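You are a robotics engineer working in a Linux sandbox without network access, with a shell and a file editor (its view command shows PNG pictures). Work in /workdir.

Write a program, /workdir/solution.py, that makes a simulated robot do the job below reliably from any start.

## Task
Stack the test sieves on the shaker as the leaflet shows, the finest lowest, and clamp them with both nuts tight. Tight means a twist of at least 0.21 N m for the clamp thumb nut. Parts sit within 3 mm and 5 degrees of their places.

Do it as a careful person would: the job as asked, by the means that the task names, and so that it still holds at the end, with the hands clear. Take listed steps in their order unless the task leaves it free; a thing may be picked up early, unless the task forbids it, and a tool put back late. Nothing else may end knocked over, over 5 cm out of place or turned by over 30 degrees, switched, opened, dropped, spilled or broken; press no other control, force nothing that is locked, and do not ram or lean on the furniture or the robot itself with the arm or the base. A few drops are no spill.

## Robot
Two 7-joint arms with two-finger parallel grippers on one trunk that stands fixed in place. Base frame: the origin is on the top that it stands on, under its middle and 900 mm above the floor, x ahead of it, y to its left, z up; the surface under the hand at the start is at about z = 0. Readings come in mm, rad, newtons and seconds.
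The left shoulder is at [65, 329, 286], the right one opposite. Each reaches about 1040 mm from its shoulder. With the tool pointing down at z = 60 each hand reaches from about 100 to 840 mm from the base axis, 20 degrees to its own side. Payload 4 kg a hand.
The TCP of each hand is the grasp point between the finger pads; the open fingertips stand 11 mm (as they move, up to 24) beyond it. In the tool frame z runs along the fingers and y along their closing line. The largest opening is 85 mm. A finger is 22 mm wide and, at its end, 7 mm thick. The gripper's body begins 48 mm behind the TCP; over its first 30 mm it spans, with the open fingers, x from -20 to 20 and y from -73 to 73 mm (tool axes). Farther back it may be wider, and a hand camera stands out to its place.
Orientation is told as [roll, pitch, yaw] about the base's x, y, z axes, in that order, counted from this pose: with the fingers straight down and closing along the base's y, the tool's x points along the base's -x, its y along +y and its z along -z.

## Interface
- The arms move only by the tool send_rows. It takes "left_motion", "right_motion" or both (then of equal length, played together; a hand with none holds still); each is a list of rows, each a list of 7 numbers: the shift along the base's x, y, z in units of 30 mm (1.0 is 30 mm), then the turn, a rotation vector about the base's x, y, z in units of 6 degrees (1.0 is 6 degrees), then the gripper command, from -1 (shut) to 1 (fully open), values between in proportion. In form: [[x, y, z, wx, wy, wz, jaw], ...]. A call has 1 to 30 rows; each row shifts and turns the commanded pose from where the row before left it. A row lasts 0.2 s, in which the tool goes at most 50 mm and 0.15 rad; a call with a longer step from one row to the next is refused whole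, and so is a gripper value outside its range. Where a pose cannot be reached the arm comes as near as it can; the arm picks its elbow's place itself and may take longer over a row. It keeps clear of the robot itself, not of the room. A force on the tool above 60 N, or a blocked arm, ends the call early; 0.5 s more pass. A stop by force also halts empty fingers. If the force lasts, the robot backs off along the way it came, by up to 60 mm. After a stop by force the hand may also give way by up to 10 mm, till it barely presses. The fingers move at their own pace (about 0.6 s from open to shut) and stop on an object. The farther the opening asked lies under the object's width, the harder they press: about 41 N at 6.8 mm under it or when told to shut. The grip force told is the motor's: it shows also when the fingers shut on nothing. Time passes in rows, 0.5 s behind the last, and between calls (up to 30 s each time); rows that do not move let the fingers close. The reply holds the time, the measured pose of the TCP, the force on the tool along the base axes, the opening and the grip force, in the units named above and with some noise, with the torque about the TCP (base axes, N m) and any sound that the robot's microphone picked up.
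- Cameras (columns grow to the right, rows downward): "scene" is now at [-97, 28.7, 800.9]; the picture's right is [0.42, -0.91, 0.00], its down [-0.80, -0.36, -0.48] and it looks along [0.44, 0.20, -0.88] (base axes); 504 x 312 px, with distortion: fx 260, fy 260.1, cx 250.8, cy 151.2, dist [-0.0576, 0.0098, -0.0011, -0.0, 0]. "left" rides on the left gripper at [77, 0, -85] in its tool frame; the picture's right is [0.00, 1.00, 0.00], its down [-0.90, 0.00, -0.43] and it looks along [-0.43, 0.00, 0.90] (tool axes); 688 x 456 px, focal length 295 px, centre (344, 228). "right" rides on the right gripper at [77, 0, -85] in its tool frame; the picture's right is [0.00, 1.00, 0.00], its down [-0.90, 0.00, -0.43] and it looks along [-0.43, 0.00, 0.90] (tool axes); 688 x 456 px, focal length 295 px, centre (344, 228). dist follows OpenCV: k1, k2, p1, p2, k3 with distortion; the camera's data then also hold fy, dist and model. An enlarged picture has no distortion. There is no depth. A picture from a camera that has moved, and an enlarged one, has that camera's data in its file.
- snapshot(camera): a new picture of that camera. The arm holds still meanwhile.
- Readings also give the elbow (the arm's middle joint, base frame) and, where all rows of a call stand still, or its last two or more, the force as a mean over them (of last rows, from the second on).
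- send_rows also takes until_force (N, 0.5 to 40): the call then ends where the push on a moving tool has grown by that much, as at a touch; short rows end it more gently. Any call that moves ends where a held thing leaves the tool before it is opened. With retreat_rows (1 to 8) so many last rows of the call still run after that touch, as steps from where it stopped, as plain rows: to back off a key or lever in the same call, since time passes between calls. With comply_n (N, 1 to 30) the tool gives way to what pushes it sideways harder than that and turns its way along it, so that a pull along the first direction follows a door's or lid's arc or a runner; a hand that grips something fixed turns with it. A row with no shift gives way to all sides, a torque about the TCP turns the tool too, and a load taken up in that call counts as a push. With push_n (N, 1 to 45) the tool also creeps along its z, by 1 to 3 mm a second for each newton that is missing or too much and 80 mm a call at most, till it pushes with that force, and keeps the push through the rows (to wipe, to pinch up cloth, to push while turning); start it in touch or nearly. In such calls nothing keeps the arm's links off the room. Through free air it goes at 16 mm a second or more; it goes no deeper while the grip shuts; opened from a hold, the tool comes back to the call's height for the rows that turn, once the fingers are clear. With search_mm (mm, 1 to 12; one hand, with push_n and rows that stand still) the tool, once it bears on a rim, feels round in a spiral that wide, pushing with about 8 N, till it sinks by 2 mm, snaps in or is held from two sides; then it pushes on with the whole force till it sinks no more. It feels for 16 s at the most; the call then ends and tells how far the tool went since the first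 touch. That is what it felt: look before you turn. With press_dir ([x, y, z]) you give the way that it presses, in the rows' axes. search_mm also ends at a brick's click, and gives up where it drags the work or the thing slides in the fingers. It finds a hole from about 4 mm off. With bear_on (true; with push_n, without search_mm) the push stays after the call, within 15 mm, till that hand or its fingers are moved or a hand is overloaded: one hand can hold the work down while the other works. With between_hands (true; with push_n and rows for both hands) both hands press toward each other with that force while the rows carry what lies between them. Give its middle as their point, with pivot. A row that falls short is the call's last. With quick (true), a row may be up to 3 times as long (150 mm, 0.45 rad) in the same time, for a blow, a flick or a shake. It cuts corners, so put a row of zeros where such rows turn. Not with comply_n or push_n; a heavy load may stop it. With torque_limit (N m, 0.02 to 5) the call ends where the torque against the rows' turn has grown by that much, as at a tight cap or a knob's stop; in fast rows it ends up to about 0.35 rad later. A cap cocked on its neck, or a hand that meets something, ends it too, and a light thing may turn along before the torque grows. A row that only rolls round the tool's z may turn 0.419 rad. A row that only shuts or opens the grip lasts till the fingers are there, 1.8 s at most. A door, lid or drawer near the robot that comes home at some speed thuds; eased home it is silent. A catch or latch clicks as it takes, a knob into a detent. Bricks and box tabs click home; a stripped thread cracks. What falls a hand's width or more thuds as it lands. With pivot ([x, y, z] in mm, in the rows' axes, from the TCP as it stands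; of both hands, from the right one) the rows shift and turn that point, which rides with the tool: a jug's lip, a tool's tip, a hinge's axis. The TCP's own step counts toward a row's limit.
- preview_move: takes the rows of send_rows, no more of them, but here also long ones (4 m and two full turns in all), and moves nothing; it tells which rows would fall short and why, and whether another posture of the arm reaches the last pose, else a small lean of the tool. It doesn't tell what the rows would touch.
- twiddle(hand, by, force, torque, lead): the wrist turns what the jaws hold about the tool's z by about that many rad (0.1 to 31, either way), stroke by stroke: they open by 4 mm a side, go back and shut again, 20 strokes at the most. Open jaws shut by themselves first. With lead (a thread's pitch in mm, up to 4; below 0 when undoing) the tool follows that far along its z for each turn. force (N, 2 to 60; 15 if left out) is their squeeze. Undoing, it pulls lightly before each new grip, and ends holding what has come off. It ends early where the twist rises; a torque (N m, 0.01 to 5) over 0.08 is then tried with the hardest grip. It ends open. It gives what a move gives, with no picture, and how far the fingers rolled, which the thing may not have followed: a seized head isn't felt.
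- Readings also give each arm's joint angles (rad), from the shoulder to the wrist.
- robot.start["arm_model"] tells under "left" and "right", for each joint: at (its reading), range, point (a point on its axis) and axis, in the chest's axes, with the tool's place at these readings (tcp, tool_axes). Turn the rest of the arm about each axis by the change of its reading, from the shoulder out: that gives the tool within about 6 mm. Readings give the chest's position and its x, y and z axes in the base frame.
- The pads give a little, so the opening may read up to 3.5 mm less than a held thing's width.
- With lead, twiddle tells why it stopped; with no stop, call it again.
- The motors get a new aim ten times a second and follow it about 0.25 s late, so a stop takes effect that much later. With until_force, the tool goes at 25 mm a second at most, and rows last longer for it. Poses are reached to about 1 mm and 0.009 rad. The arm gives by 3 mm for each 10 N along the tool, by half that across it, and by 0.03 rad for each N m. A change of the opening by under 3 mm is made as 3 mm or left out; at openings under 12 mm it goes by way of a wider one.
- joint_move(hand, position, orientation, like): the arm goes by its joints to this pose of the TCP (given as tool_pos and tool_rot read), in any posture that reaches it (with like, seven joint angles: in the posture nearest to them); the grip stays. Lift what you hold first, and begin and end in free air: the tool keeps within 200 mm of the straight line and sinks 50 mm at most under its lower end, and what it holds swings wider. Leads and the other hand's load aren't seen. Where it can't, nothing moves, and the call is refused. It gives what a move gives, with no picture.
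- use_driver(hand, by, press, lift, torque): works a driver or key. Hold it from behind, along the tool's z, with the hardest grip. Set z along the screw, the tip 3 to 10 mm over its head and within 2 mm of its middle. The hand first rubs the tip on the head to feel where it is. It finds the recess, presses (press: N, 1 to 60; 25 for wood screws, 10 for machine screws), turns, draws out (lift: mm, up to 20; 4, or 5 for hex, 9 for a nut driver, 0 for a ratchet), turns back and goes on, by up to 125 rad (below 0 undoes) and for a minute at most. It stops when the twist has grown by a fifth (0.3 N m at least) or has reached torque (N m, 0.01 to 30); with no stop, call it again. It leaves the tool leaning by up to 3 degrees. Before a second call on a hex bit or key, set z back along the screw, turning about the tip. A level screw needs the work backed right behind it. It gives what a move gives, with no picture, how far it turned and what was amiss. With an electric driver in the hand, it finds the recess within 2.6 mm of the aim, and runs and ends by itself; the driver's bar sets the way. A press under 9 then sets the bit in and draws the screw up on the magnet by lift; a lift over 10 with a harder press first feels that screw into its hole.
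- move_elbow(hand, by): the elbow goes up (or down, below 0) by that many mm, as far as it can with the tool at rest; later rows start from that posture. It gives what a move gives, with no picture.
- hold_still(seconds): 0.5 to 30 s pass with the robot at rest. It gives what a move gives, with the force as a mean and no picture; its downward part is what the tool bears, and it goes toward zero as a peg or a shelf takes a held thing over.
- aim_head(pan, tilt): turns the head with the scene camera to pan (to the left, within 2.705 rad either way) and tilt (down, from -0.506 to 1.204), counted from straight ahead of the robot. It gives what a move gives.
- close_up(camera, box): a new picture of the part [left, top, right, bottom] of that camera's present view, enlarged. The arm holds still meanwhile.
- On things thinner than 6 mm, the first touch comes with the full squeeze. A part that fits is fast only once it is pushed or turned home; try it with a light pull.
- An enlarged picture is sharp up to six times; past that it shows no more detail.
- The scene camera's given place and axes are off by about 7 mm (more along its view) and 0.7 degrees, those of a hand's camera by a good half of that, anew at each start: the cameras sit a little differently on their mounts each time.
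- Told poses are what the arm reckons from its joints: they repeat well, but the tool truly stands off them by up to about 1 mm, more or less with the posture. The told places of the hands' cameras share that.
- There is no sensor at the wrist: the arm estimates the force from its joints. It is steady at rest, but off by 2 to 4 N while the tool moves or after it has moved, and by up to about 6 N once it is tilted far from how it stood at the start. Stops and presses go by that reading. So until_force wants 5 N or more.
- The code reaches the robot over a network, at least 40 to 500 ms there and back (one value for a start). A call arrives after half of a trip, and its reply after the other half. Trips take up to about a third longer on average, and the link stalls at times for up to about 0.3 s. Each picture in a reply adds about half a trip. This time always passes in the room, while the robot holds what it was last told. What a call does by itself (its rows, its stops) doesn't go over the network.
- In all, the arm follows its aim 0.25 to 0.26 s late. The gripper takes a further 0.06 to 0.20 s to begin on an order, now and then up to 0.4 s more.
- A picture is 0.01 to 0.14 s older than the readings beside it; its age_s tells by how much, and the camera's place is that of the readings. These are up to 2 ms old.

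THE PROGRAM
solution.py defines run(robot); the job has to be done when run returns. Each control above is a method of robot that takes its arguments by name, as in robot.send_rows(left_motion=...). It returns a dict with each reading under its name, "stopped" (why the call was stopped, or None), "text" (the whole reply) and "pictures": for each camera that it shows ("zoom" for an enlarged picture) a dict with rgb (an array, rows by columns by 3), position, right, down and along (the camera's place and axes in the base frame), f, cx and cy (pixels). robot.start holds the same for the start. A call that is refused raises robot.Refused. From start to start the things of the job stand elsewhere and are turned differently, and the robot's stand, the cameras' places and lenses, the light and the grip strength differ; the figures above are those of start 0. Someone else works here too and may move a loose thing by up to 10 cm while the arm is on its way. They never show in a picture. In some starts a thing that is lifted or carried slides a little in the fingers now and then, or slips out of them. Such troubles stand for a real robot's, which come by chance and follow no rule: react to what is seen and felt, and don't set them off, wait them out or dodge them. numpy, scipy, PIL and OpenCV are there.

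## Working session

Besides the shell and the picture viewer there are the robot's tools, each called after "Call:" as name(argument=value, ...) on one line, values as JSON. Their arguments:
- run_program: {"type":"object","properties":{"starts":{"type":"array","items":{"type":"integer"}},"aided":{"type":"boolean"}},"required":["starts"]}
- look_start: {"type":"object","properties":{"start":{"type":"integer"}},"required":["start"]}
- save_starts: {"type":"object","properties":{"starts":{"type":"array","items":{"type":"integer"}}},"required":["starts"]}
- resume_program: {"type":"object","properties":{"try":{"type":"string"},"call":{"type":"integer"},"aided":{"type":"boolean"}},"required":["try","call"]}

Start 0 reads:
time: 0.0
left_tool_pos: [348.4, 299.9, 364.2]
left_tool_rot: [-0.002, 0.0, 0.004]
left_contact_force: [0.0, 0.0, 0.0]
left_torque: [0.0, 0.0, 0.0]
left_opening: 85.1
left_gripper_force: 0.0
left_joint angles: [1.677, -0.36, 1.161, 1.754, 0.326, 1.538, 2.585]
left_elbow: [83.9, 471.1, 681.9]
right_tool_pos: [375.3, -28.6, 378.1]
right_tool_rot: [-0.002, -0.002, 0.002]
right_contact_force: [0.0, 0.0, 0.0]
right_torque: [0.0, 0.0, 0.0]
right_opening: 85.1
right_gripper_force: 0.1
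right_joint angles: [0.731, 0.295, -0.044, 1.279, 0.014, 1.567, 2.37]
right_elbow: [155.0, -252.1, 688.0]
chest position: [0.0, 0.1, 285.7]
chest axes: [[1.0, 0.0004, 0.0], [-0.0004, 1.0, 0.0], [0.0, 0.0, 1.0]]
head pan, tilt: [0.428, 1.068]
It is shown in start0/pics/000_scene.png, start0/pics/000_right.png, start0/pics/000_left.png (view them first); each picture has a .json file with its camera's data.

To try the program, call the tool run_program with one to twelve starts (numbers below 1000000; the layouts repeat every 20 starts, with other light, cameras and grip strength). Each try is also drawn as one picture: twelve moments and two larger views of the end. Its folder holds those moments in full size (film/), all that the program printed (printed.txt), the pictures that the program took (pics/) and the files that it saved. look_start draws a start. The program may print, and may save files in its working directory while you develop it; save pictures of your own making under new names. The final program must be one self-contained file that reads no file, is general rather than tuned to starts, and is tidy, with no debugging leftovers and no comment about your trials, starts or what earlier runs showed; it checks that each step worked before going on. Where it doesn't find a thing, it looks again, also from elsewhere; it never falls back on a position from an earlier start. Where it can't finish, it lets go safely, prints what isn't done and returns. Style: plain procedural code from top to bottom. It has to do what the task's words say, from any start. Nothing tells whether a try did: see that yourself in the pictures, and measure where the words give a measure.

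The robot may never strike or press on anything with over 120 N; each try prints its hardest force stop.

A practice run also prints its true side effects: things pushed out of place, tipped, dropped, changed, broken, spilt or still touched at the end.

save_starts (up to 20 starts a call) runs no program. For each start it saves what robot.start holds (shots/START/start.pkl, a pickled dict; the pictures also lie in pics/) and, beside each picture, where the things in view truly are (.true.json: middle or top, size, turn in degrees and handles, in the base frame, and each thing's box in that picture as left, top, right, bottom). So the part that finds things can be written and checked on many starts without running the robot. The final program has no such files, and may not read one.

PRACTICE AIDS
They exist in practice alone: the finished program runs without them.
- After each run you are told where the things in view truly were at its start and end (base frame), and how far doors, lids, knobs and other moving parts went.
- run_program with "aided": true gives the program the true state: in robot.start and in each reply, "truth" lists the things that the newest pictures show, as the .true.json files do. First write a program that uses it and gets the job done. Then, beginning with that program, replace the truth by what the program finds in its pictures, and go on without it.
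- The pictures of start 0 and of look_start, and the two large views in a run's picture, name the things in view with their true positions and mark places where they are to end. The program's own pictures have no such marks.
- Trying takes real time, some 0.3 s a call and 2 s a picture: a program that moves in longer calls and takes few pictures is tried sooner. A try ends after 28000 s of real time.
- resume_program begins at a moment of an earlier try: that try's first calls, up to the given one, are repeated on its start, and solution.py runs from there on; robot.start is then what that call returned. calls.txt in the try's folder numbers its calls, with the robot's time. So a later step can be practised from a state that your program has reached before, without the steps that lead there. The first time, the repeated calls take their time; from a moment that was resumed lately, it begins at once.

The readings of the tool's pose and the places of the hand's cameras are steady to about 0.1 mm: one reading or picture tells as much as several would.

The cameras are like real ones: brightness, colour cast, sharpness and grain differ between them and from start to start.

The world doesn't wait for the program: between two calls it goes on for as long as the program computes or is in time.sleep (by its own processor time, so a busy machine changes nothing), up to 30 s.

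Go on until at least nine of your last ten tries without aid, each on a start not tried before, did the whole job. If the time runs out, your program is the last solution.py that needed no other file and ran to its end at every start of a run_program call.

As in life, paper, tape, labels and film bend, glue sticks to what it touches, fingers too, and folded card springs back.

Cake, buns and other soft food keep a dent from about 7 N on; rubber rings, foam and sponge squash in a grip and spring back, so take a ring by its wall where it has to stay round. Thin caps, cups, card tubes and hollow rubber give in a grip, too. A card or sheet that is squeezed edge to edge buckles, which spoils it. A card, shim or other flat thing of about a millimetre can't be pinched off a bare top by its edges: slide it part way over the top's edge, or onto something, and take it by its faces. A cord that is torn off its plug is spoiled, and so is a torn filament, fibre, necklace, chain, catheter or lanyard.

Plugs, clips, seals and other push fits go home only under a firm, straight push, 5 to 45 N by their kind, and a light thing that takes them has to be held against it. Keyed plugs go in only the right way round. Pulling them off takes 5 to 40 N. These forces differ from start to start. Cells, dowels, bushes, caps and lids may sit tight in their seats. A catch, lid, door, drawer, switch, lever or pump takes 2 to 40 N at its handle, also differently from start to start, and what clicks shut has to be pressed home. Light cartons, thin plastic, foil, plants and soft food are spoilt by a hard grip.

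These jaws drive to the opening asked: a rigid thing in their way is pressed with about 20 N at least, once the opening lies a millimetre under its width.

```bash
cd /workdir; ls -laR . | head -50; cat start0/pics/*.json; nproc; free -g; python3 --version
```

```text
.:
total 16
drwxr-xr-x  4 agent agent 4096 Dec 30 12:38 .
drwxr-xr-x 22 root  root  4096 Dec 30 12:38 ..
drwxr-xr-x  2 agent agent 4096 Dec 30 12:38 pics
drwxr-xr-x  3 agent agent 4096 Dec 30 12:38 start0

./pics:
total 8
drwxr-xr-x 2 agent agent 4096 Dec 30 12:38 .
drwxr-xr-x 4 agent agent 4096 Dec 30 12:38 ..

./start0:
total 12
drwxr-xr-x 3 agent agent 4096 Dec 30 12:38 .
drwxr-xr-x 4 agent agent 4096 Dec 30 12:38 ..
drwxr-xr-x 2 agent agent 4096 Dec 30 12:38 pics

./start0/pics:
total 1180
drwxr-xr-x 2 agent agent   4096 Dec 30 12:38 .
drwxr-xr-x 3 agent agent   4096 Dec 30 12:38 ..
-rw-r--r-- 1 agent agent    194 Jan  1  1970 000_left.json
-rw-r--r-- 1 agent agent 458311 Jan  1  1970 000_left.png
-rw-r--r-- 1 agent agent    193 Jan  1  1970 000_right.json
-rw-r--r-- 1 agent agent 450501 Jan  1  1970 000_right.png
-rw-r--r-- 1 agent agent    270 Jan  1  1970 000_scene.json
-rw-r--r-- 1 agent agent 278164 Jan  1  1970 000_scene.png
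{"position": [271.8, 300.2, 448.5], "right": [-0.0022, 1.0, -0.0018], "down": [0.9029, 0.0027, 0.4298], "along": [0.4298, -0.0007, -0.9029], "f": 294.9, "cx": 344.0, "cy": 228.0, "age_s": 0.039}{"position": [298.6, -28.5, 461.5], "right": [0.0004, 1.0, -0.0018], "down": [0.9023, 0.0004, 0.4311], "along": [0.4311, -0.0018, -0.9023], "f": 294.9, "cx": 344.0, "cy": 228.0, "age_s": 0.025}{"position": [-97.0, 28.7, 800.9], "right": [0.4151, -0.9098, 0.0], "down": [-0.7969, -0.3637, -0.4823], "along": [0.4388, 0.2002, -0.876], "f": 260.0, "cx": 250.8, "cy": 151.2, "fy": 260.1, "dist": [-0.0576, 0.0098, -0.0011, -0.0, 0], "model": "radial", "age_s": 0.043}2
               total        used        free      shared  buff/cache   available
Mem:               3           0           3           0           0           3
Swap:              0           0           0
Python 3.13.15
```

View /workdir/start0/pics/000_scene.png

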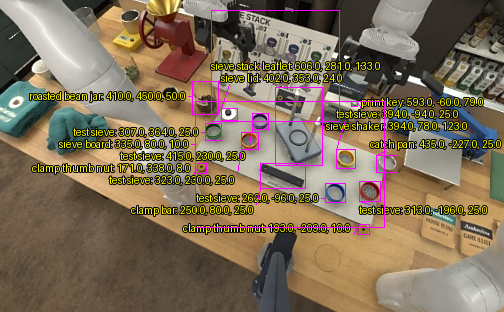

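View /workdir/start0/pics/000_right.png

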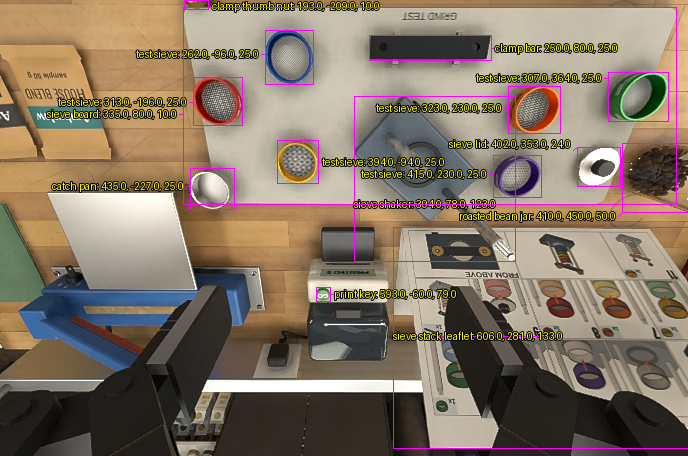

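View /workdir/start0/pics/000_left.png

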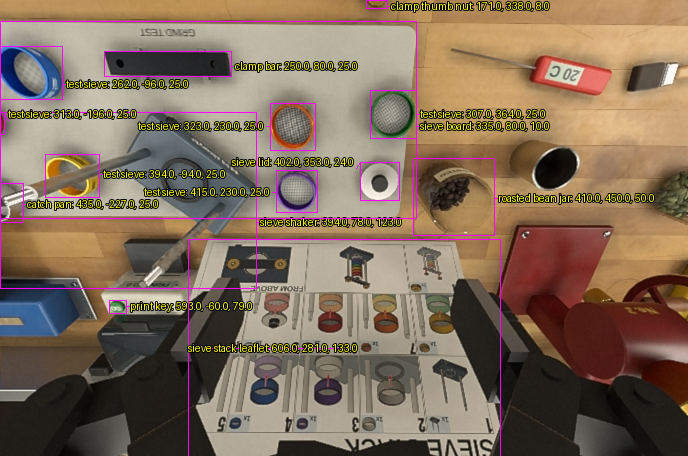

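Call:
save_starts(starts=[0,1,2,3,4,5,6,7,8,9,10,11,12,13,14,15,16,17,18,19])

```text
shots/0: start.pkl, pics/000_scene.true.json, pics/000_right.true.json, pics/000_left.true.json
shots/1: start.pkl, pics/000_scene.true.json, pics/000_right.true.json, pics/000_left.true.json
shots/2: start.pkl, pics/000_scene.true.json, pics/000_right.true.json, pics/000_left.true.json
shots/3: start.pkl, pics/000_scene.true.json, pics/000_right.true.json, pics/000_left.true.json
shots/4: start.pkl, pics/000_scene.true.json, pics/000_right.true.json, pics/000_left.true.json
shots/5: start.pkl, pics/000_scene.true.json, pics/000_right.true.json, pics/000_left.true.json
shots/6: start.pkl, pics/000_scene.true.json, pics/000_right.true.json, pics/000_left.true.json
shots/7: start.pkl, pics/000_scene.true.json, pics/000_right.true.json, pics/000_left.true.json
shots/8: start.pkl, pics/000_scene.true.json, pics/000_right.true.json, pics/000_left.true.json
shots/9: start.pkl, pics/000_scene.true.json, pics/000_right.true.json, pics/000_left.true.json
shots/10: start.pkl, pics/000_scene.true.json, pics/000_right.true.json, pics/000_left.true.json
shots/11: start.pkl, pics/000_scene.true.json, pics/000_right.true.json, pics/000_left.true.json
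shots/12: start.pkl, pics/000_scene.true.json, pics/000_right.true.json, pics/000_left.true.json
shots/13: start.pkl, pics/000_scene.true.json, pics/000_right.true.json, pics/000_left.true.json
shots/14: start.pkl, pics/000_scene.true.json, pics/000_right.true.json, pics/000_left.true.json
shots/15: start.pkl, pics/000_scene.true.json, pics/000_right.true.json, pics/000_left.true.json
shots/16: start.pkl, pics/000_scene.true.json, pics/000_right.true.json, pics/000_left.true.json
shots/17: start.pkl, pics/000_scene.true.json, pics/000_right.true.json, pics/000_left.true.json
shots/18: start.pkl, pics/000_scene.true.json, pics/000_right.true.json, pics/000_left.true.json
shots/19: start.pkl, pics/000_scene.true.json, pics/000_right.true.json, pics/000_left.true.json
```

```bash
cd /workdir; ls -R shots | head -40; cat shots/0/pics/*scene.true.json; pip list 2>/dev/null
```

```text
shots:
0
1
10
11
12
13
14
15
16
17
18
19
2
3
4
5
6
7
8
9

shots/0:
pics
start.pkl

shots/0/pics:
000_left.json
000_left.png
000_left.true.json
000_right.json
000_right.png
000_right.true.json
000_scene.json
000_scene.png
000_scene.true.json

shots/1:
pics
start.pkl
{"time_s": 0.0, "things": [{"name": "sieve shaker", "centre": [394.0, 78.0, 123.0], "size": [160.0, 100.0, 223.0], "yaw": -131.0, "tilt": 0, "foot_top_z": [12.0, 235.0], "box": [275, 87, 322, 165]}, {"name": "catch pan", "centre": [435.0, -227.0, 25.0], "size": [58.0, 58.0, 26.0], "yaw": 67.0, "tilt": 0, "foot_top_z": [12.0, 38.0], "box": [376, 155, 397, 172]}, {"name": "test sieve", "centre": [415.0, 230.0, 25.0], "size": [58.0, 58.0, 26.0], "yaw": -90.0, "tilt": 0, "foot_top_z": [12.0, 38.0], "box": [252, 113, 268, 129]}, {"name": "test sieve", "centre": [262.0, -96.0, 25.0], "size": [58.0, 58.0, 26.0], "yaw": 136.0, "tilt": 0, "foot_top_z":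 [12.0, 38.0], "box": [325, 183, 345, 202]}, {"name": "test sieve", "centre": [307.0, 364.0, 25.0], "size": [58.0, 58.0, 26.0], "yaw": -157.0, "tilt": 0, "foot_top_z": [12.0, 38.0], "box": [205, 123, 221, 140]}, {"name": "test sieve", "centre": [394.0, -94.0, 25.0], "size": [58.0, 58.0, 26.0], "yaw": 12.0, "tilt": 0, "foot_top_z": [12.0, 38.0], "box": [336, 149, 355, 168]}, {"name": "test sieve", "centre": [323.0, 230.0, 25.0], "size": [58.0, 58.0, 26.0], "yaw": -10.0, "tilt": 0, "foot_top_z": [12.0, 38.0], "box": [241, 132, 258, 149]}, {"name": "test sieve", "centre": [313.0, -196.0, 25.0], "size": [58.0, 58.0, 26.0], "yaw": -81.0, "tilt": 0, "foot_top_z": [12.0, 38.0], "box": [359, 181, 380, 201]}, {"name": "sieve lid", "centre": [402.0, 353.0, 24.0], "size": [58.0, 58.0, 24.0], "yaw": -119.0, "tilt": 0, "foot_top_z": [12.0, 36.0], "box": [221, 108, 237, 120]}, {"name": "clamp bar", "centre": [250.0, 80.0, 25.0], "size": [148.0, 26.0, 10.0], "yaw": -90.0, "tilt": 0, "foot_top_z": [20.0, 30.0], "box": [260, 163, 305, 188]}, {"name": "clamp thumb nut", "centre": [171.0, 338.0, 8.0], "size": [30.0, 30.0, 15.0], "yaw": 24.0, "tilt": 0, "foot_top_z": [0.0, 15.0], "box": [197, 163, 206, 173]}, {"name": "clamp thumb nut", "centre": [193.0, -209.0, 10.0], "size": [30.0, 30.0, 15.0], "yaw": 27.0, "tilt": 27, "foot_top_z": [-5.0, 26.0], "box": [357, 224, 369, 234]}, {"name": "roasted bean jar", "centre": [410.0, 450.0, 50.0], "size": [80.0, 80.0, 100.0], "yaw": -90.0, "tilt": 0, "foot_top_z": [0.0, 100.0], "box": [192, 81, 218, 114]}, {"name": "print key", "centre": [593.0, -60.0, 79.0], "handles": [[593.0, -60.0, 82.0]], "moves": "slides", "axis": [0.0, 0.0, -1.0], "now": -0.0, "shut_open": [0.0, 3.0], "box": [351, 101, 357, 106]}, {"name": "sieve stack leaflet", "centre": [606.0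, 281.0, 133.0], "size": [420.0, 193.0, 265.0], "yaw": -90.0, "tilt": 0, "foot_top_z": [0.0, 265.0], "box": [211, 10, 339, 121]}, {"name": "sieve board", "centre": [335.0, 80.0, 10.0], "size": [620.0, 260.0, 20.0], "yaw": -90.0, "tilt": 0, "foot_top_z": [0.0, 20.0], "box": [195, 101, 384, 227]}]}
```

```bash
cd /workdir; cat > /tmp/a.py <<'E'
import json,pickle,numpy as np
for s in range(20):
    d=pickle.load(open(f'shots/{s}/start.pkl','rb'))
    if s==0:
        for k,v in d.items():
            if k!='pictures': print(k,v)
        for k,v in d['pictures'].items(): print(k,{a:(b if a!='rgb' else b.shape) for a,b in v.items()})
    print('---',s,d['left_tool_pos'],d['right_tool_pos'],d.get('head pan, tilt'))
    t=json.load(open(f'shots/{s}/pics/000_scene.true.json'))
    print('; '.join(f"{x['name'].replace('test ','').replace('clamp ','')} {[int(c) for c in x['centre']]} y{x.get('yaw')}"+(f" TILT{x['tilt']}" if x.get('tilt') else '') for x in t['things']))
E
python3 /tmp/a.py
```

```text
stopped None
text time: 0.0
left_tool_pos: [348.4, 299.9, 364.2]
left_tool_rot: [-0.002, 0.0, 0.004]
left_contact_force: [0.0, 0.0, 0.0]
left_torque: [0.0, 0.0, 0.0]
left_opening: 85.1
left_gripper_force: 0.0
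left_joint angles: [1.677, -0.36, 1.161, 1.754, 0.326, 1.538, 2.585]
left_elbow: [83.9, 471.1, 681.9]
right_tool_pos: [375.3, -28.6, 378.1]
right_tool_rot: [-0.002, -0.002, 0.002]
right_contact_force: [0.0, 0.0, 0.0]
right_torque: [0.0, 0.0, 0.0]
right_opening: 85.1
right_gripper_force: 0.1
right_joint angles: [0.731, 0.295, -0.044, 1.279, 0.014, 1.567, 2.37]
right_elbow: [155.0, -252.1, 688.0]
chest position: [0.0, 0.1, 285.7]
chest axes: [[1.0, 0.0004, 0.0], [-0.0004, 1.0, 0.0], [0.0, 0.0, 1.0]]
head pan, tilt: [0.428, 1.068]
time 0.0
left_tool_pos [348.4, 299.9, 364.2]
left_tool_rot [-0.002, 0.0, 0.004]
left_contact_force [0.0, 0.0, 0.0]
left_torque [0.0, 0.0, 0.0]
left_opening 85.1
left_gripper_force 0.0
left_joint angles [1.677, -0.36, 1.161, 1.754, 0.326, 1.538, 2.585]
left_elbow [83.9, 471.1, 681.9]
right_tool_pos [375.3, -28.6, 378.1]
right_tool_rot [-0.002, -0.002, 0.002]
right_contact_force [0.0, 0.0, 0.0]
right_torque [0.0, 0.0, 0.0]
right_opening 85.1
right_gripper_force 0.1
right_joint angles [0.731, 0.295, -0.044, 1.279, 0.014, 1.567, 2.37]
right_elbow [155.0, -252.1, 688.0]
chest position [0.0, 0.1, 285.7]
chest axes [[1.0, 0.0004, 0.0], [-0.0004, 1.0, 0.0], [0.0, 0.0, 1.0]]
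head pan, tilt [0.428, 1.068]
arm_model {'left': {'at': [1.67656, -0.35954, 1.15995, 1.75371, 0.32655, 1.53781, 2.58571], 'range': [[-3.05433, 3.05433], [-2.19911, 2.19911], [-3.05433, 3.05433], [0.03491, 2.53073], [-3.05433, 3.05433], [-2.04204, 2.04204], [-3.05433, 3.05433]], 'point': [[60.0, 330.0, -128.3], [65.3, 329.4, 0.0], [79.5, 402.4, 197.0], [84.2, 470.8, 395.9], [258.5, 356.3, 391.3], [348.5, 300.6, 387.9], [348.3, 300.1, 220.4]], 'axis': [[0.0, 0.0, -1.0], [0.9944, -0.1056, 0.0], [0.0372, 0.3499, 0.9361], [0.4877, 0.8112, -0.3226], [0.8509, -0.5244, -0.0321], [0.5246, 0.8514, -0.0022], [-0.0004, -0.0023, -1.0]], 'slides': [False, False, False, False, False, False, False], 'tcp': [348.3, 299.8, 78.4], 'tool_axes': [[-1.0, -0.0037, 0.0004], [-0.0037, 1.0, -0.0023], [-0.0004, -0.0023, -1.0]]}, 'right': {'at': [0.73059, 0.29531, -0.04363, 1.27968, 0.01466, 1.56748, 2.37016], 'range': [[-3.05433, 3.05433], [-2.19911, 2.19911], [-3.05433, 3.05433], [0.03491, 2.53073], [-3.05433, 3.05433], [-2.04204, 2.04204], [-3.05433, 3.05433]], 'point': [[60.0, -330.0, -128.3], [63.6, -334.0, 0.0], [113.5, -297.9, 201.3], [154.6, -252.5, 402.7], [299.5, -102.5, 401.9], [375.2, -28.4, 401.5], [375.2, -28.6, 234.1]], 'axis': [[0.0, 0.0, 1.0], [-0.6673, 0.7448, 0.0], [-0.2168, -0.1942, -0.9567], [-0.6977, 0.7163, 0.0127], [-0.7163, -0.6978, 0.0039], [-0.6978, 0.7163, -0.002], [-0.0009, 0.0019, 1.0]], 'slides': [False, False, False, False, False, False, False], 'tcp': [375.4, -28.9, 92.0], 'tool_axes': [[-1.0, -0.0008, -0.0009], [-0.0008, 1.0, -0.0019], [0.0009, -0.0019, -1.0]]}}
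scene {'position': array([-97. ,  28.7, 800.9]), 'right': array([ 0.4151, -0.9098,  0.    ]), 'down': array([-0.7969, -0.3637, -0.4823]), 'along': array([ 0.4388,  0.2002, -0.876 ]), 'f': 260.0, 'cx': 250.8, 'cy': 151.2, 'fy': 260.1, 'dist': array([-0.0576,  0.0098, -0.0011, -0.    ,  0.    ]), 'model': 'radial', 'age_s': 0.043, 'rgb': (312, 504, 3)}
right {'position': array([298.6, -28.5, 461.5]), 'right': array([ 4.0e-04,  1.0e+00, -1.8e-03]), 'down': array([9.023e-01, 4.000e-04, 4.311e-01]), 'along': array([ 0.4311, -0.0018, -0.9023]), 'f': 294.9, 'cx': 344.0, 'cy': 228.0, 'age_s': 0.025, 'rgb': (456, 688, 3)}
left {'position': array([271.8, 300.2, 448.5]), 'right': array([-0.0022,  1.    , -0.0018]), 'down': array([0.9029, 0.0027, 0.4298]), 'along': array([ 4.298e-01, -7.000e-04, -9.029e-01]), 'f': 294.9, 'cx': 344.0, 'cy': 228.0, 'age_s': 0.039, 'rgb': (456, 688, 3)}
--- 0 [348.4, 299.9, 364.2] [375.3, -28.6, 378.1] [0.428, 1.068]
sieve shaker [394, 78, 123] y-131.0; catch pan [435, -227, 25] y67.0; sieve [415, 230, 25] y-90.0; sieve [262, -96, 25] y136.0; sieve [307, 364, 25] y-157.0; sieve [394, -94, 25] y12.0; sieve [323, 230, 25] y-10.0; sieve [313, -196, 25] y-81.0; sieve lid [402, 353, 24] y-119.0; bar [250, 80, 25] y-90.0; thumb nut [171, 338, 8] y24.0; thumb nut [193, -209, 10] y27.0 TILT27; roasted bean jar [410, 450, 50] y-90.0; print key [593, -60, 79] yNone; sieve stack leaflet [606, 281, 133] y-90.0; sieve board [335, 80, 10] y-90.0
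--- 1 [424.3, 176.7, 317.0] [470.8, -271.0, 314.8] [-0.089, 1.065]
sieve shaker [350, -20, 123] y-90.0; catch pan [300, -186, 25] y75.0; sieve [420, 154, 25] y82.0; sieve [384, -193, 25] y-95.0; sieve [194, 182, 22] y15.0 TILT24; sieve [207, -263, 25] y145.0; sieve [323, 130, 25] y-10.0; sieve [214, -174, 25] y2.0; sieve lid [461, -39, 24] y-107.0; bar [250, -20, 25] y-90.0; thumb nut [243, 115, 20] y-90.0; thumb nut [181, -378, 8] y72.0; print key [593, -160, 79] yNone; sealer jaw [640, -451, 160] yNone; sieve stack leaflet [625, 178, 133] y-89.0; roasted bean jar [410, 350, 50] y-90.0
--- 2 [431.0, 331.0, 362.2] [451.7, -85.6, 323.8] [-0.126, 1.094]
sieve shaker [350, 80, 123] y-90.0; catch pan [363, -66, 25] y-75.0; sieve [439, 252, 25] y-55.0; sieve [211, -57, 25] y17.0; sieve [303, 340, 25] y97.0; sieve [452, -39, 25] y32.0; sieve [323, 230, 25] y-10.0; sieve [327, -223, 25] y-167.0; sieve lid [440, 349, 24] y-108.0; bar [250, 80, 25] y-90.0; thumb nut [235, 238, 20] y-32.0; thumb nut [235, -195, 20] y-90.0; print key [593, -60, 79] yNone; label printer cover [661, -20, 91] yNone; sieve stack leaflet [636, 309, 133] y-83.0; roasted bean jar [410, 450, 50] y-90.0
--- 3 [349.9, 138.2, 379.1] [468.7, -275.3, 289.1] [-0.18, 1.072]
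sieve shaker [350, -20, 123] y-90.0; catch pan [330, -187, 25] y-176.0; sieve [353, 233, 25] y-68.0; sieve [423, -168, 25] y-35.0; sieve [249, 133, 25] y-173.0; sieve [230, -157, 25] y-44.0; sieve [463, 39, 25] y-22.0; sieve [307, -310, 25] y108.0; sieve lid [446, 218, 24] y59.0; bar [250, -20, 25] y-90.0; thumb nut [221, 304, 10] y-115.0 TILT24; thumb nut [213, -357, 8] y-177.0; print key [593, -160, 79] yNone; sealer jaw [640, -451, 160] yNone; label printer cover [661, -120, 91] yNone; label printer [610, -120, 51] y-90.0
--- 4 [479.5, 255.3, 303.1] [443.8, -120.2, 337.9] [0.154, 1.136]
sieve shaker [350, 30, 123] y-90.0; catch pan [427, -278, 25] y108.0; sieve [436, 156, 25] y96.0; sieve [196, -174, 22] y-139.0 TILT26; sieve [307, 287, 25] y-12.0; sieve [419, -134, 25] y141.0; sieve [349, 166, 25] y105.0; sieve [318, -241, 25] y-124.0; sieve lid [420, 311, 24] y-104.0; bar [250, 30, 25] y-90.0; thumb nut [169, 289, 8] y77.0; thumb nut [209, -268, 20] y-161.0; sieve stack leaflet [635, 238, 133] y-88.0; print key [593, -110, 79] yNone; roasted bean jar [410, 400, 50] y-90.0; label printer cover [661, -70, 91] yNone
--- 5 [491.7, 231.6, 285.6] [367.2, -82.3, 367.1] [-0.225, 1.201]
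sieve shaker [314, 44, 123] y73.0; catch pan [387, -152, 25] y-115.0; sieve [365, 180, 25] y-90.0; sieve [271, -162, 25] y134.0; sieve [174, 307, 25] y127.0; sieve [146, -168, 22] y119.0 TILT26; sieve [258, 188, 25] y62.0; sieve [266, -266, 25] y-167.0; sieve lid [359, 255, 24] y171.0; bar [200, 30, 25] y-90.0; thumb nut [127, 210, 8] y5.0; thumb nut [156, -317, 8] y108.0; sieve stack leaflet [549, 261, 133] y-93.0; roasted bean jar [360, 400, 50] y-90.0; print key [543, -110, 79] yNone; label printer cover [611, -70, 91] yNone
--- 6 [438.0, 139.0, 278.9] [469.3, -273.7, 277.6] [-0.009, 1.112]
sieve shaker [300, -20, 123] y-90.0; catch pan [360, -316, 25] y-99.0; sieve [397, 147, 25] y49.0; sieve [298, -174, 25] y-70.0; sieve [139, 181, 20] y82.0 TILT20; sieve [400, -45, 25] y81.0; sieve [273, 130, 25] y-10.0; sieve [270, -320, 25] y-28.0; sieve lid [301, 253, 24] y53.0; bar [200, -20, 25] y-90.0; thumb nut [220, 285, 20] y-56.0; thumb nut [146, -289, 13] y138.0 TILT46; sieve stack leaflet [555, 192, 133] y-90.0; print key [543, -160, 79] yNone; sealer jaw [590, -451, 160] yNone; label printer cover [611, -120, 91] yNone
--- 7 [414.0, 200.5, 302.6] [449.4, -95.9, 320.3] [-0.274, 1.201]
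sieve shaker [350, 30, 123] y-90.0; catch pan [234, -211, 25] y82.0; sieve [461, 255, 25] y-167.0; sieve [263, -122, 25] y58.0; sieve [147, 216, 13] y129.0; sieve [367, -129, 25] y-16.0; sieve [323, 180, 25] y-10.0; sieve [366, -271, 25] y-71.0; sieve lid [457, 100, 24] y155.0; bar [250, 30, 25] y-90.0; thumb nut [286, 312, 20] y-55.0; thumb nut [219, -291, 10] y-114.0 TILT28; print key [593, -110, 79] yNone; sieve stack leaflet [624, 253, 133] y-89.0; label printer cover [661, -70, 91] yNone; roasted bean jar [410, 400, 50] y-90.0
--- 8 [426.1, 173.8, 311.1] [434.1, -152.3, 341.9] [-0.002, 1.124]
sieve shaker [335, -2, 123] y-87.0; catch pan [216, -150, 25] y-11.0; sieve [430, 138, 25] y-66.0; sieve [439, -44, 25] y76.0; sieve [274, 294, 25] y144.0; sieve [449, -174, 25] y-83.0; sieve [430, 35, 25] y1.0; sieve [276, -255, 25] y160.0; sieve lid [374, 258, 24] y-98.0; bar [235, -7, 25] y-87.0; thumb nut [238, 147, 20] y-96.0; thumb nut [186, -343, 8] y31.0; sieve stack leaflet [611, 261, 133] y-92.0; print key [593, -110, 79] yNone; label printer cover [661, -70, 91] yNone; roasted bean jar [410, 400, 50] y-90.0
--- 9 [367.6, 80.7, 361.2] [375.5, -265.5, 379.3] [-0.019, 1.194]
sieve shaker [350, -20, 123] y-90.0; catch pan [451, -313, 25] y-25.0; sieve [451, 227, 25] y125.0; sieve [292, -168, 25] y3.0; sieve [198, 270, 23] y49.0 TILT30; sieve [447, -94, 25] y-12.0; sieve [454, -5, 25] y110.0; sieve [315, -265, 25] y10.0; sieve lid [354, 228, 24] y-109.0; bar [250, -20, 25] y-90.0; thumb nut [180, 178, 8] y-95.0; thumb nut [218, -281, 20] y76.0; sieve board [335, -20, 10] y-90.0; print key [593, -160, 79] yNone; sealer jaw [640, -451, 160] yNone; sieve stack leaflet [649, 191, 133] y-89.0
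--- 10 [429.7, 333.1, 281.2] [445.3, -116.2, 330.1] [0.237, 1.054]
sieve shaker [378, 73, 123] y47.0; catch pan [420, -191, 25] y25.0; sieve [452, 240, 25] y124.0; sieve [450, -98, 25] y154.0; sieve [210, 357, 25] y-175.0; sieve [335, -225, 25] y-4.0; sieve [323, 230, 25] y-10.0; sieve [229, -127, 25] y-16.0; sieve lid [407, 359, 24] y22.0; bar [250, 80, 25] y-90.0; thumb nut [166, 263, 8] y-142.0; thumb nut [170, -193, 8] y176.0; roasted bean jar [410, 450, 50] y-90.0; sieve stack leaflet [630, 305, 133] y-86.0; print key [593, -60, 79] yNone; label printer cover [661, -20, 91] yNone
--- 11 [359.0, 112.9, 377.8] [408.3, -211.6, 362.5] [0.012, 1.045]
sieve shaker [343, -20, 123] y-88.0; catch pan [370, -296, 25] y47.0; sieve [422, 117, 25] y-147.0; sieve [229, -179, 25] y38.0; sieve [215, 215, 25] y-135.0; sieve [458, -70, 25] y5.0; sieve [448, 14, 25] y44.0; sieve [275, -300, 25] y102.0; sieve lid [333, 209, 24] y-80.0; bar [243, -23, 25] y-88.0; thumb nut [242, 109, 20] y-121.0; thumb nut [193, -295, 15] y-90.0 TILT90; print key [593, -160, 79] yNone; label printer cover [661, -120, 91] yNone; sealer jaw [640, -451, 160] yNone; sieve board [328, -21, 10] y-88.0
--- 12 [417.7, 191.4, 370.9] [419.6, -188.2, 354.8] [0.124, 1.054]
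sieve shaker [415, 21, 123] y107.0; catch pan [470, -277, 25] y-149.0; sieve [425, 179, 25] y-89.0; sieve [337, -215, 25] y-131.0; sieve [177, 224, 13] y-102.0; sieve [432, -121, 25] y-29.0; sieve [316, 246, 25] y-142.0; sieve [214, -173, 22] y-81.0 TILT26; sieve lid [451, 261, 24] y-115.0; bar [263, 25, 25] y-89.0; thumb nut [255, 374, 8] y-16.0; thumb nut [136, -233, 8] y140.0; print key [593, -110, 79] yNone; sieve stack leaflet [612, 260, 133] y-90.0; sealer jaw [640, -401, 160] yNone; label printer cover [661, -70, 91] yNone
--- 13 [412.2, 203.7, 374.4] [440.5, -130.8, 341.4] [0.19, 1.082]
sieve shaker [367, 13, 123] y89.0; catch pan [440, -221, 25] y-5.0; sieve [439, 155, 25] y-134.0; sieve [323, -120, 25] y-70.0; sieve [260, 318, 25] y-8.0; sieve [216, -138, 25] y-36.0; sieve [325, 166, 25] y127.0; sieve [310, -292, 21] y-129.0 TILT23; sieve lid [410, 258, 24] y11.0; bar [250, 30, 25] y-90.0; thumb nut [213, 250, 20] y-12.0; thumb nut [208, -318, 8] y-123.0; print key [593, -110, 79] yNone; label printer cover [661, -70, 91] yNone; label printer [610, -70, 51] y-90.0; sieve stack leaflet [647, 246, 133] y-84.0
--- 14 [449.6, 99.1, 319.2] [403.2, -221.0, 363.4] [0.236, 1.175]
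sieve shaker [350, -20, 123] y-90.0; catch pan [445, -246, 25] y-114.0; sieve [459, 83, 25] y-22.0; sieve [212, -213, 25] y-34.0; sieve [279, 244, 25] y74.0; sieve [473, -144, 23] y-3.0 TILT28; sieve [323, 130, 25] y-10.0; sieve [284, -339, 22] y-154.0 TILT25; sieve lid [409, 242, 24] y23.0; bar [250, -20, 25] y-90.0; thumb nut [243, 115, 20] y-90.0; thumb nut [166, -311, 8] y123.0; sieve stack leaflet [646, 183, 133] y-87.0; print key [593, -160, 79] yNone; sieve board [335, -20, 10] y-90.0; roasted bean jar [410, 350, 50] y-90.0
--- 15 [483.3, 249.9, 289.7] [431.0, -159.7, 334.3] [0.024, 1.096]
sieve shaker [300, 30, 123] y-90.0; catch pan [169, -168, 25] y143.0; sieve [388, 171, 25] y-177.0; sieve [377, -150, 25] y9.0; sieve [193, 211, 25] y153.0; sieve [403, -27, 25] y140.0; sieve [302, 165, 25] y95.0; sieve [253, -290, 22] y-179.0 TILT24; sieve lid [394, 274, 24] y-26.0; bar [200, 30, 25] y-90.0; thumb nut [190, 350, 13] y-71.0 TILT44; thumb nut [169, -338, 8] y106.0; sieve stack leaflet [563, 252, 133] y-87.0; print key [543, -110, 79] yNone; label printer cover [611, -70, 91] yNone; roasted bean jar [360, 400, 50] y-90.0
--- 16 [465.4, 281.3, 353.0] [429.2, -165.4, 354.4] [0.037, 1.047]
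sieve shaker [350, 30, 123] y-90.0; catch pan [444, -254, 25] y-125.0; sieve [463, 82, 25] y6.0; sieve [274, -128, 25] y92.0; sieve [251, 303, 25] y145.0; sieve [442, -107, 25] y-29.0; sieve [323, 180, 25] y-10.0; sieve [310, -255, 25] y-12.0; sieve lid [430, 209, 24] y-155.0; bar [250, 30, 25] y-90.0; thumb nut [170, 298, 8] y71.0; thumb nut [227, -334, 8] y5.0; sieve stack leaflet [651, 257, 133] y-95.0; print key [593, -110, 79] yNone; roasted bean jar [410, 400, 50] y-90.0; label printer cover [661, -70, 91] yNone
--- 17 [455.5, 296.7, 307.4] [354.1, -126.8, 376.1] [0.316, 0.981]
sieve shaker [350, 30, 123] y-90.0; catch pan [379, -246, 25] y148.0; sieve [454, 111, 25] y12.0; sieve [396, -141, 25] y165.0; sieve [267, 284, 25] y3.0; sieve [457, -17, 25] y147.0; sieve [323, 180, 25] y-10.0; sieve [295, -223, 25] y-175.0; sieve lid [360, 283, 24] y-172.0; bar [250, 30, 25] y-90.0; thumb nut [270, 358, 8] y125.0; thumb nut [157, -238, 8] y90.0; roasted bean jar [410, 400, 50] y-90.0; sieve stack leaflet [642, 233, 133] y-87.0; cup of grounds [370, 530, 33] y-90.0; print key [593, -110, 79] yNone
--- 18 [418.6, 190.4, 370.2] [440.7, -133.4, 340.3] [0.024, 1.082]
sieve shaker [354, 33, 123] y-127.0; catch pan [400, -275, 25] y43.0; sieve [365, 180, 25] y-90.0; sieve [273, -120, 25] y-70.0; sieve [122, 222, 13] y-109.0; sieve [388, -164, 25] y-179.0; sieve [285, 198, 25] y172.0; sieve [278, -270, 25] y-140.0; sieve lid [373, 305, 24] y-17.0; bar [200, 30, 25] y-90.0; thumb nut [158, 311, 20] y-40.0; thumb nut [138, -275, 15] y97.0 TILT90; print key [543, -110, 79] yNone; label printer cover [611, -70, 91] yNone; sieve stack leaflet [582, 234, 133] y-90.0; label printer [560, -70, 51] y-90.0
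--- 19 [371.5, 271.0, 375.7] [374.1, -40.2, 298.3] [0.15, 1.201]
sieve shaker [316, 110, 123] y-83.0; catch pan [475, -183, 22] y84.0 TILT27; sieve [392, 277, 25] y44.0; sieve [206, -51, 25] y-112.0; sieve [246, 316, 25] y162.0; sieve [299, -54, 25] y-88.0; sieve [424, 149, 25] y157.0; sieve [310, -137, 25] y17.0; sieve lid [340, 384, 24] y-69.0; bar [217, 99, 25] y-83.0; thumb nut [251, 470, 8] y36.0; thumb nut [193, -209, 8] y-60.0; print key [593, -10, 79] yNone; sieve board [301, 109, 10] y-83.0; label printer cover [661, 30, 91] yNone; label printer [610, 30, 51] y-90.0
```

```bash
cd /workdir; mkdir -p dev; python3 - <<'E'
from PIL import Image
import pickle
d=pickle.load(open('shots/0/start.pkl','rb'))
ims=[Image.fromarray(d['pictures'][k]['rgb']) for k in ('left','right')]
im=ims[0].crop((170,230,520,456)).rotate(180).resize((1400,904),Image.LANCZOS); im.save('dev/leaf.png')
ims[1].resize((1376,912),Image.LANCZOS).save('dev/r0.png')
E
cat shots/0/pics/000_right.true.json | python3 -m json.tool --compact | cut -c1-3000
```

```text
{"time_s":0.0,"things":[{"name":"sieve shaker","centre":[394.0,78.0,123.0],"size":[160.0,100.0,223.0],"yaw":-131.0,"tilt":0,"foot_top_z":[12.0,235.0],"box":[354,96,515,261]},{"name":"catch pan","centre":[435.0,-227.0,25.0],"size":[58.0,58.0,26.0],"yaw":67.0,"tilt":0,"foot_top_z":[12.0,38.0],"box":[190,168,234,209]},{"name":"test sieve","centre":[415.0,230.0,25.0],"size":[58.0,58.0,26.0],"yaw":-90.0,"tilt":0,"foot_top_z":[12.0,38.0],"box":[493,155,541,197]},{"name":"test sieve","centre":[262.0,-96.0,25.0],"size":[58.0,58.0,26.0],"yaw":136.0,"tilt":0,"foot_top_z":[12.0,38.0],"box":[265,30,313,84]},{"name":"test sieve","centre":[307.0,364.0,25.0],"size":[58.0,58.0,26.0],"yaw":-157.0,"tilt":0,"foot_top_z":[12.0,38.0],"box":[608,72,668,121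]},{"name":"test sieve","centre":[394.0,-94.0,25.0],"size":[58.0,58.0,26.0],"yaw":12.0,"tilt":0,"foot_top_z":[12.0,38.0],"box":[277,140,318,183]},{"name":"test sieve","centre":[323.0,230.0,25.0],"size":[58.0,58.0,26.0],"yaw":-10.0,"tilt":0,"foot_top_z":[12.0,38.0],"box":[508,86,560,133]},{"name":"test sieve","centre":[313.0,-196.0,25.0],"size":[58.0,58.0,26.0],"yaw":-81.0,"tilt":0,"foot_top_z":[12.0,38.0],"box":[193,77,242,125]},{"name":"sieve lid","centre":[402.0,353.0,24.0],"size":[58.0,58.0,24.0],"yaw":-119.0,"tilt":0,"foot_top_z":[12.0,36.0],"box":[577,147,620,186]},{"name":"clamp bar","centre":[250.0,80.0,25.0],"size":[148.0,26.0,10.0],"yaw":-90.0,"tilt":0,"foot_top_z":[20.0,30.0],"box":[369,35,491,60]},{"name":"clamp thumb nut","centre":[171.0,338.0,8.0],"size":[30.0,30.0,15.0],"yaw":24.0,"tilt":0,"foot_top_z":[0.0,15.0]},{"name":"clamp thumb nut","centre":[193.0,-209.0,10.0],"size":[30.0,30.0,15.0],"yaw":27.0,"tilt":27,"foot_top_z":[-5.0,26.0],"box":[184,0,208,9]},{"name":"roasted bean jar","centre":[410.0,450.0,50.0],"size":[80.0,80.0,100.0],"yaw":-90.0,"tilt":0,"foot_top_z":[0.0,100.0],"box":[622,143,688,212]},{"name":"print key","centre":[593.0,-60.0,79.0],"handles":[[593.0,-60.0,82.0]],"moves":"slides","axis":[0.0,0.0,-1.0],"now":-0.0,"shut_open":[0.0,3.0],"box":[316,287,330,301]},{"name":"sieve stack leaflet","centre":[606.0,281.0,133.0],"size":[420.0,193.0,265.0],"yaw":-90.0,"tilt":0,"foot_top_z":[0.0,265.0],"box":[393,227,688,448]},{"name":"sieve board","centre":[335.0,80.0,10.0],"size":[620.0,260.0,20.0],"yaw":-90.0,"tilt":0,"foot_top_z":[0.0,20.0],"box":[183,7,676,204]}]}
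```

View /workdir/dev/leaf.png

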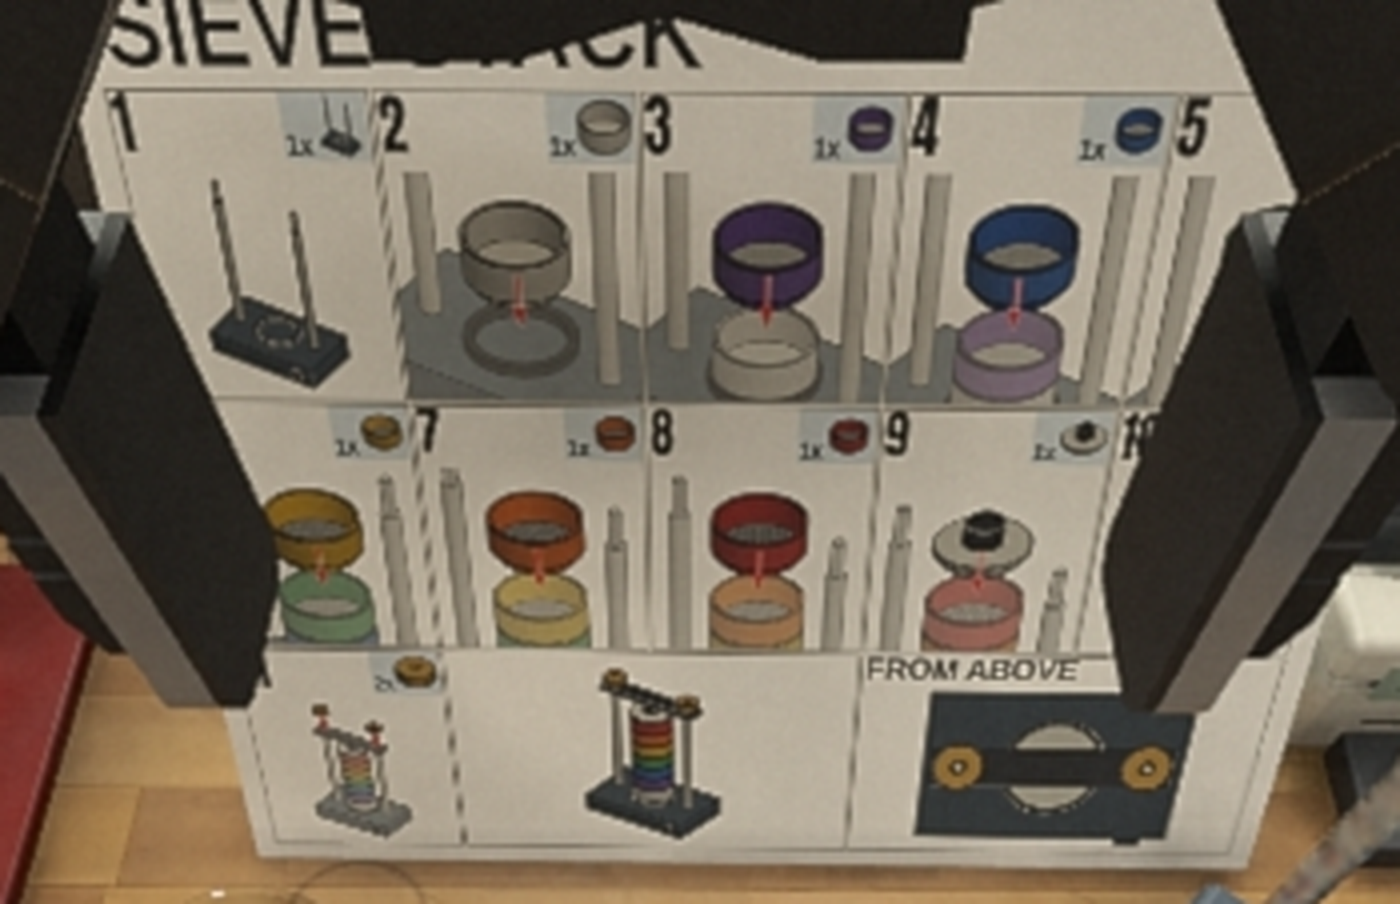

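View /workdir/dev/r0.png

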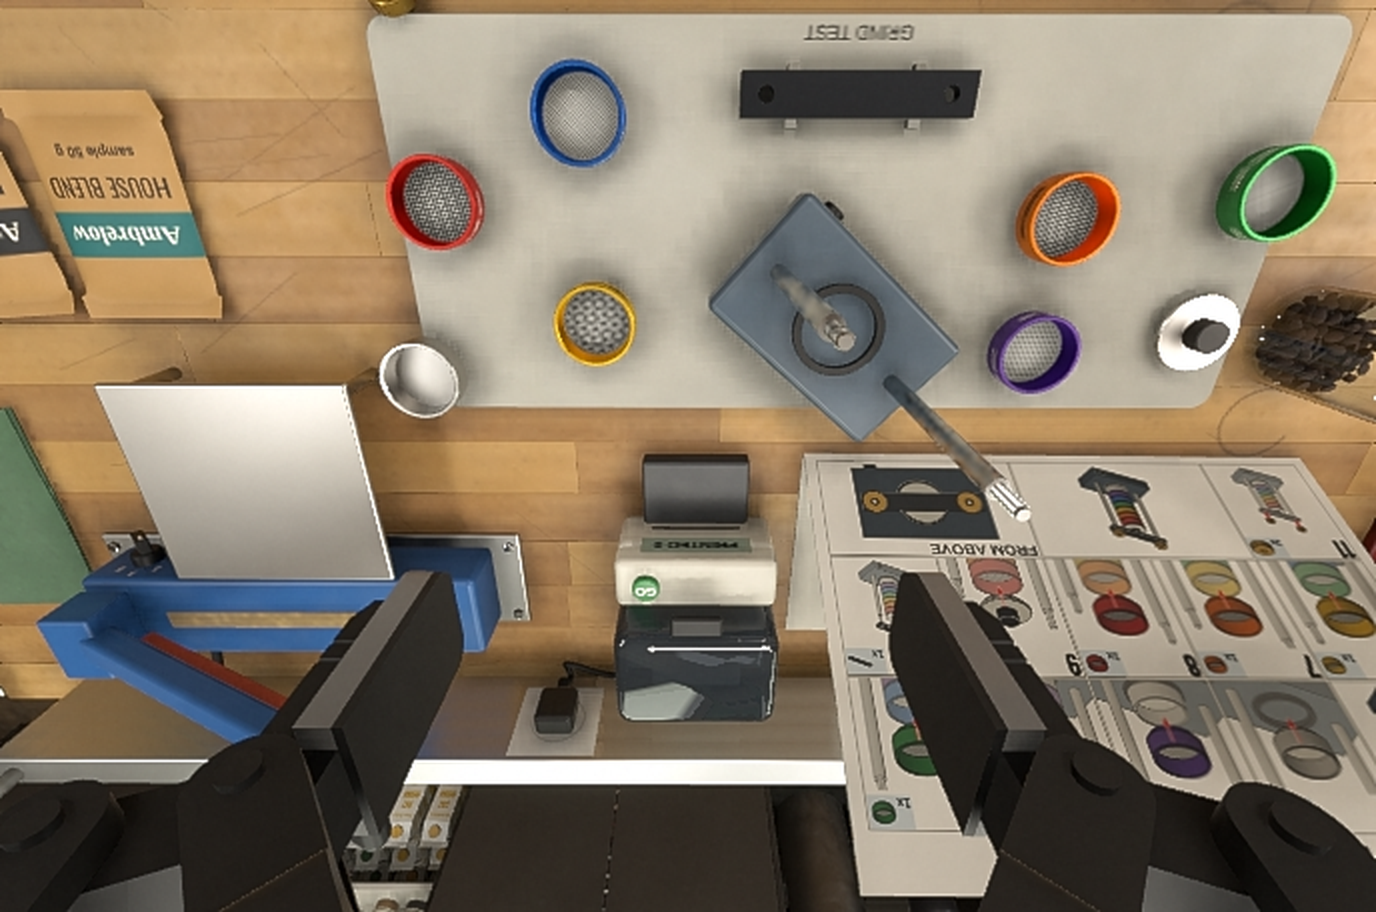

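```bash
cd /workdir; python3 - <<'E'
from PIL import Image
import pickle,json
W=Image.new('RGB',(5*360,4*260))
for s in range(20):
    d=pickle.load(open(f'shots/{s}/start.pkl','rb'))
    t=json.load(open(f'shots/{s}/pics/000_left.true.json'))
    b=[x['box'] for x in t['things'] if 'leaflet' in x['name'] and 'box' in x]
    im=Image.fromarray(d['pictures']['left']['rgb'])
    if b: im=im.crop(b[0])
    W.paste(im.rotate(180).resize((360,260),Image.LANCZOS),((s%5)*360,(s//5)*260))
W.save('dev/m.png')
W=Image.new('RGB',(4*504,5*312))
for s in range(20):
    d=pickle.load(open(f'shots/{s}/start.pkl','rb'))
    W.paste(Image.fromarray(d['pictures']['scene']['rgb']),((s%4)*504,(s//4)*312))
W.save('dev/m2.png')
E
```

```text
(no output)
```

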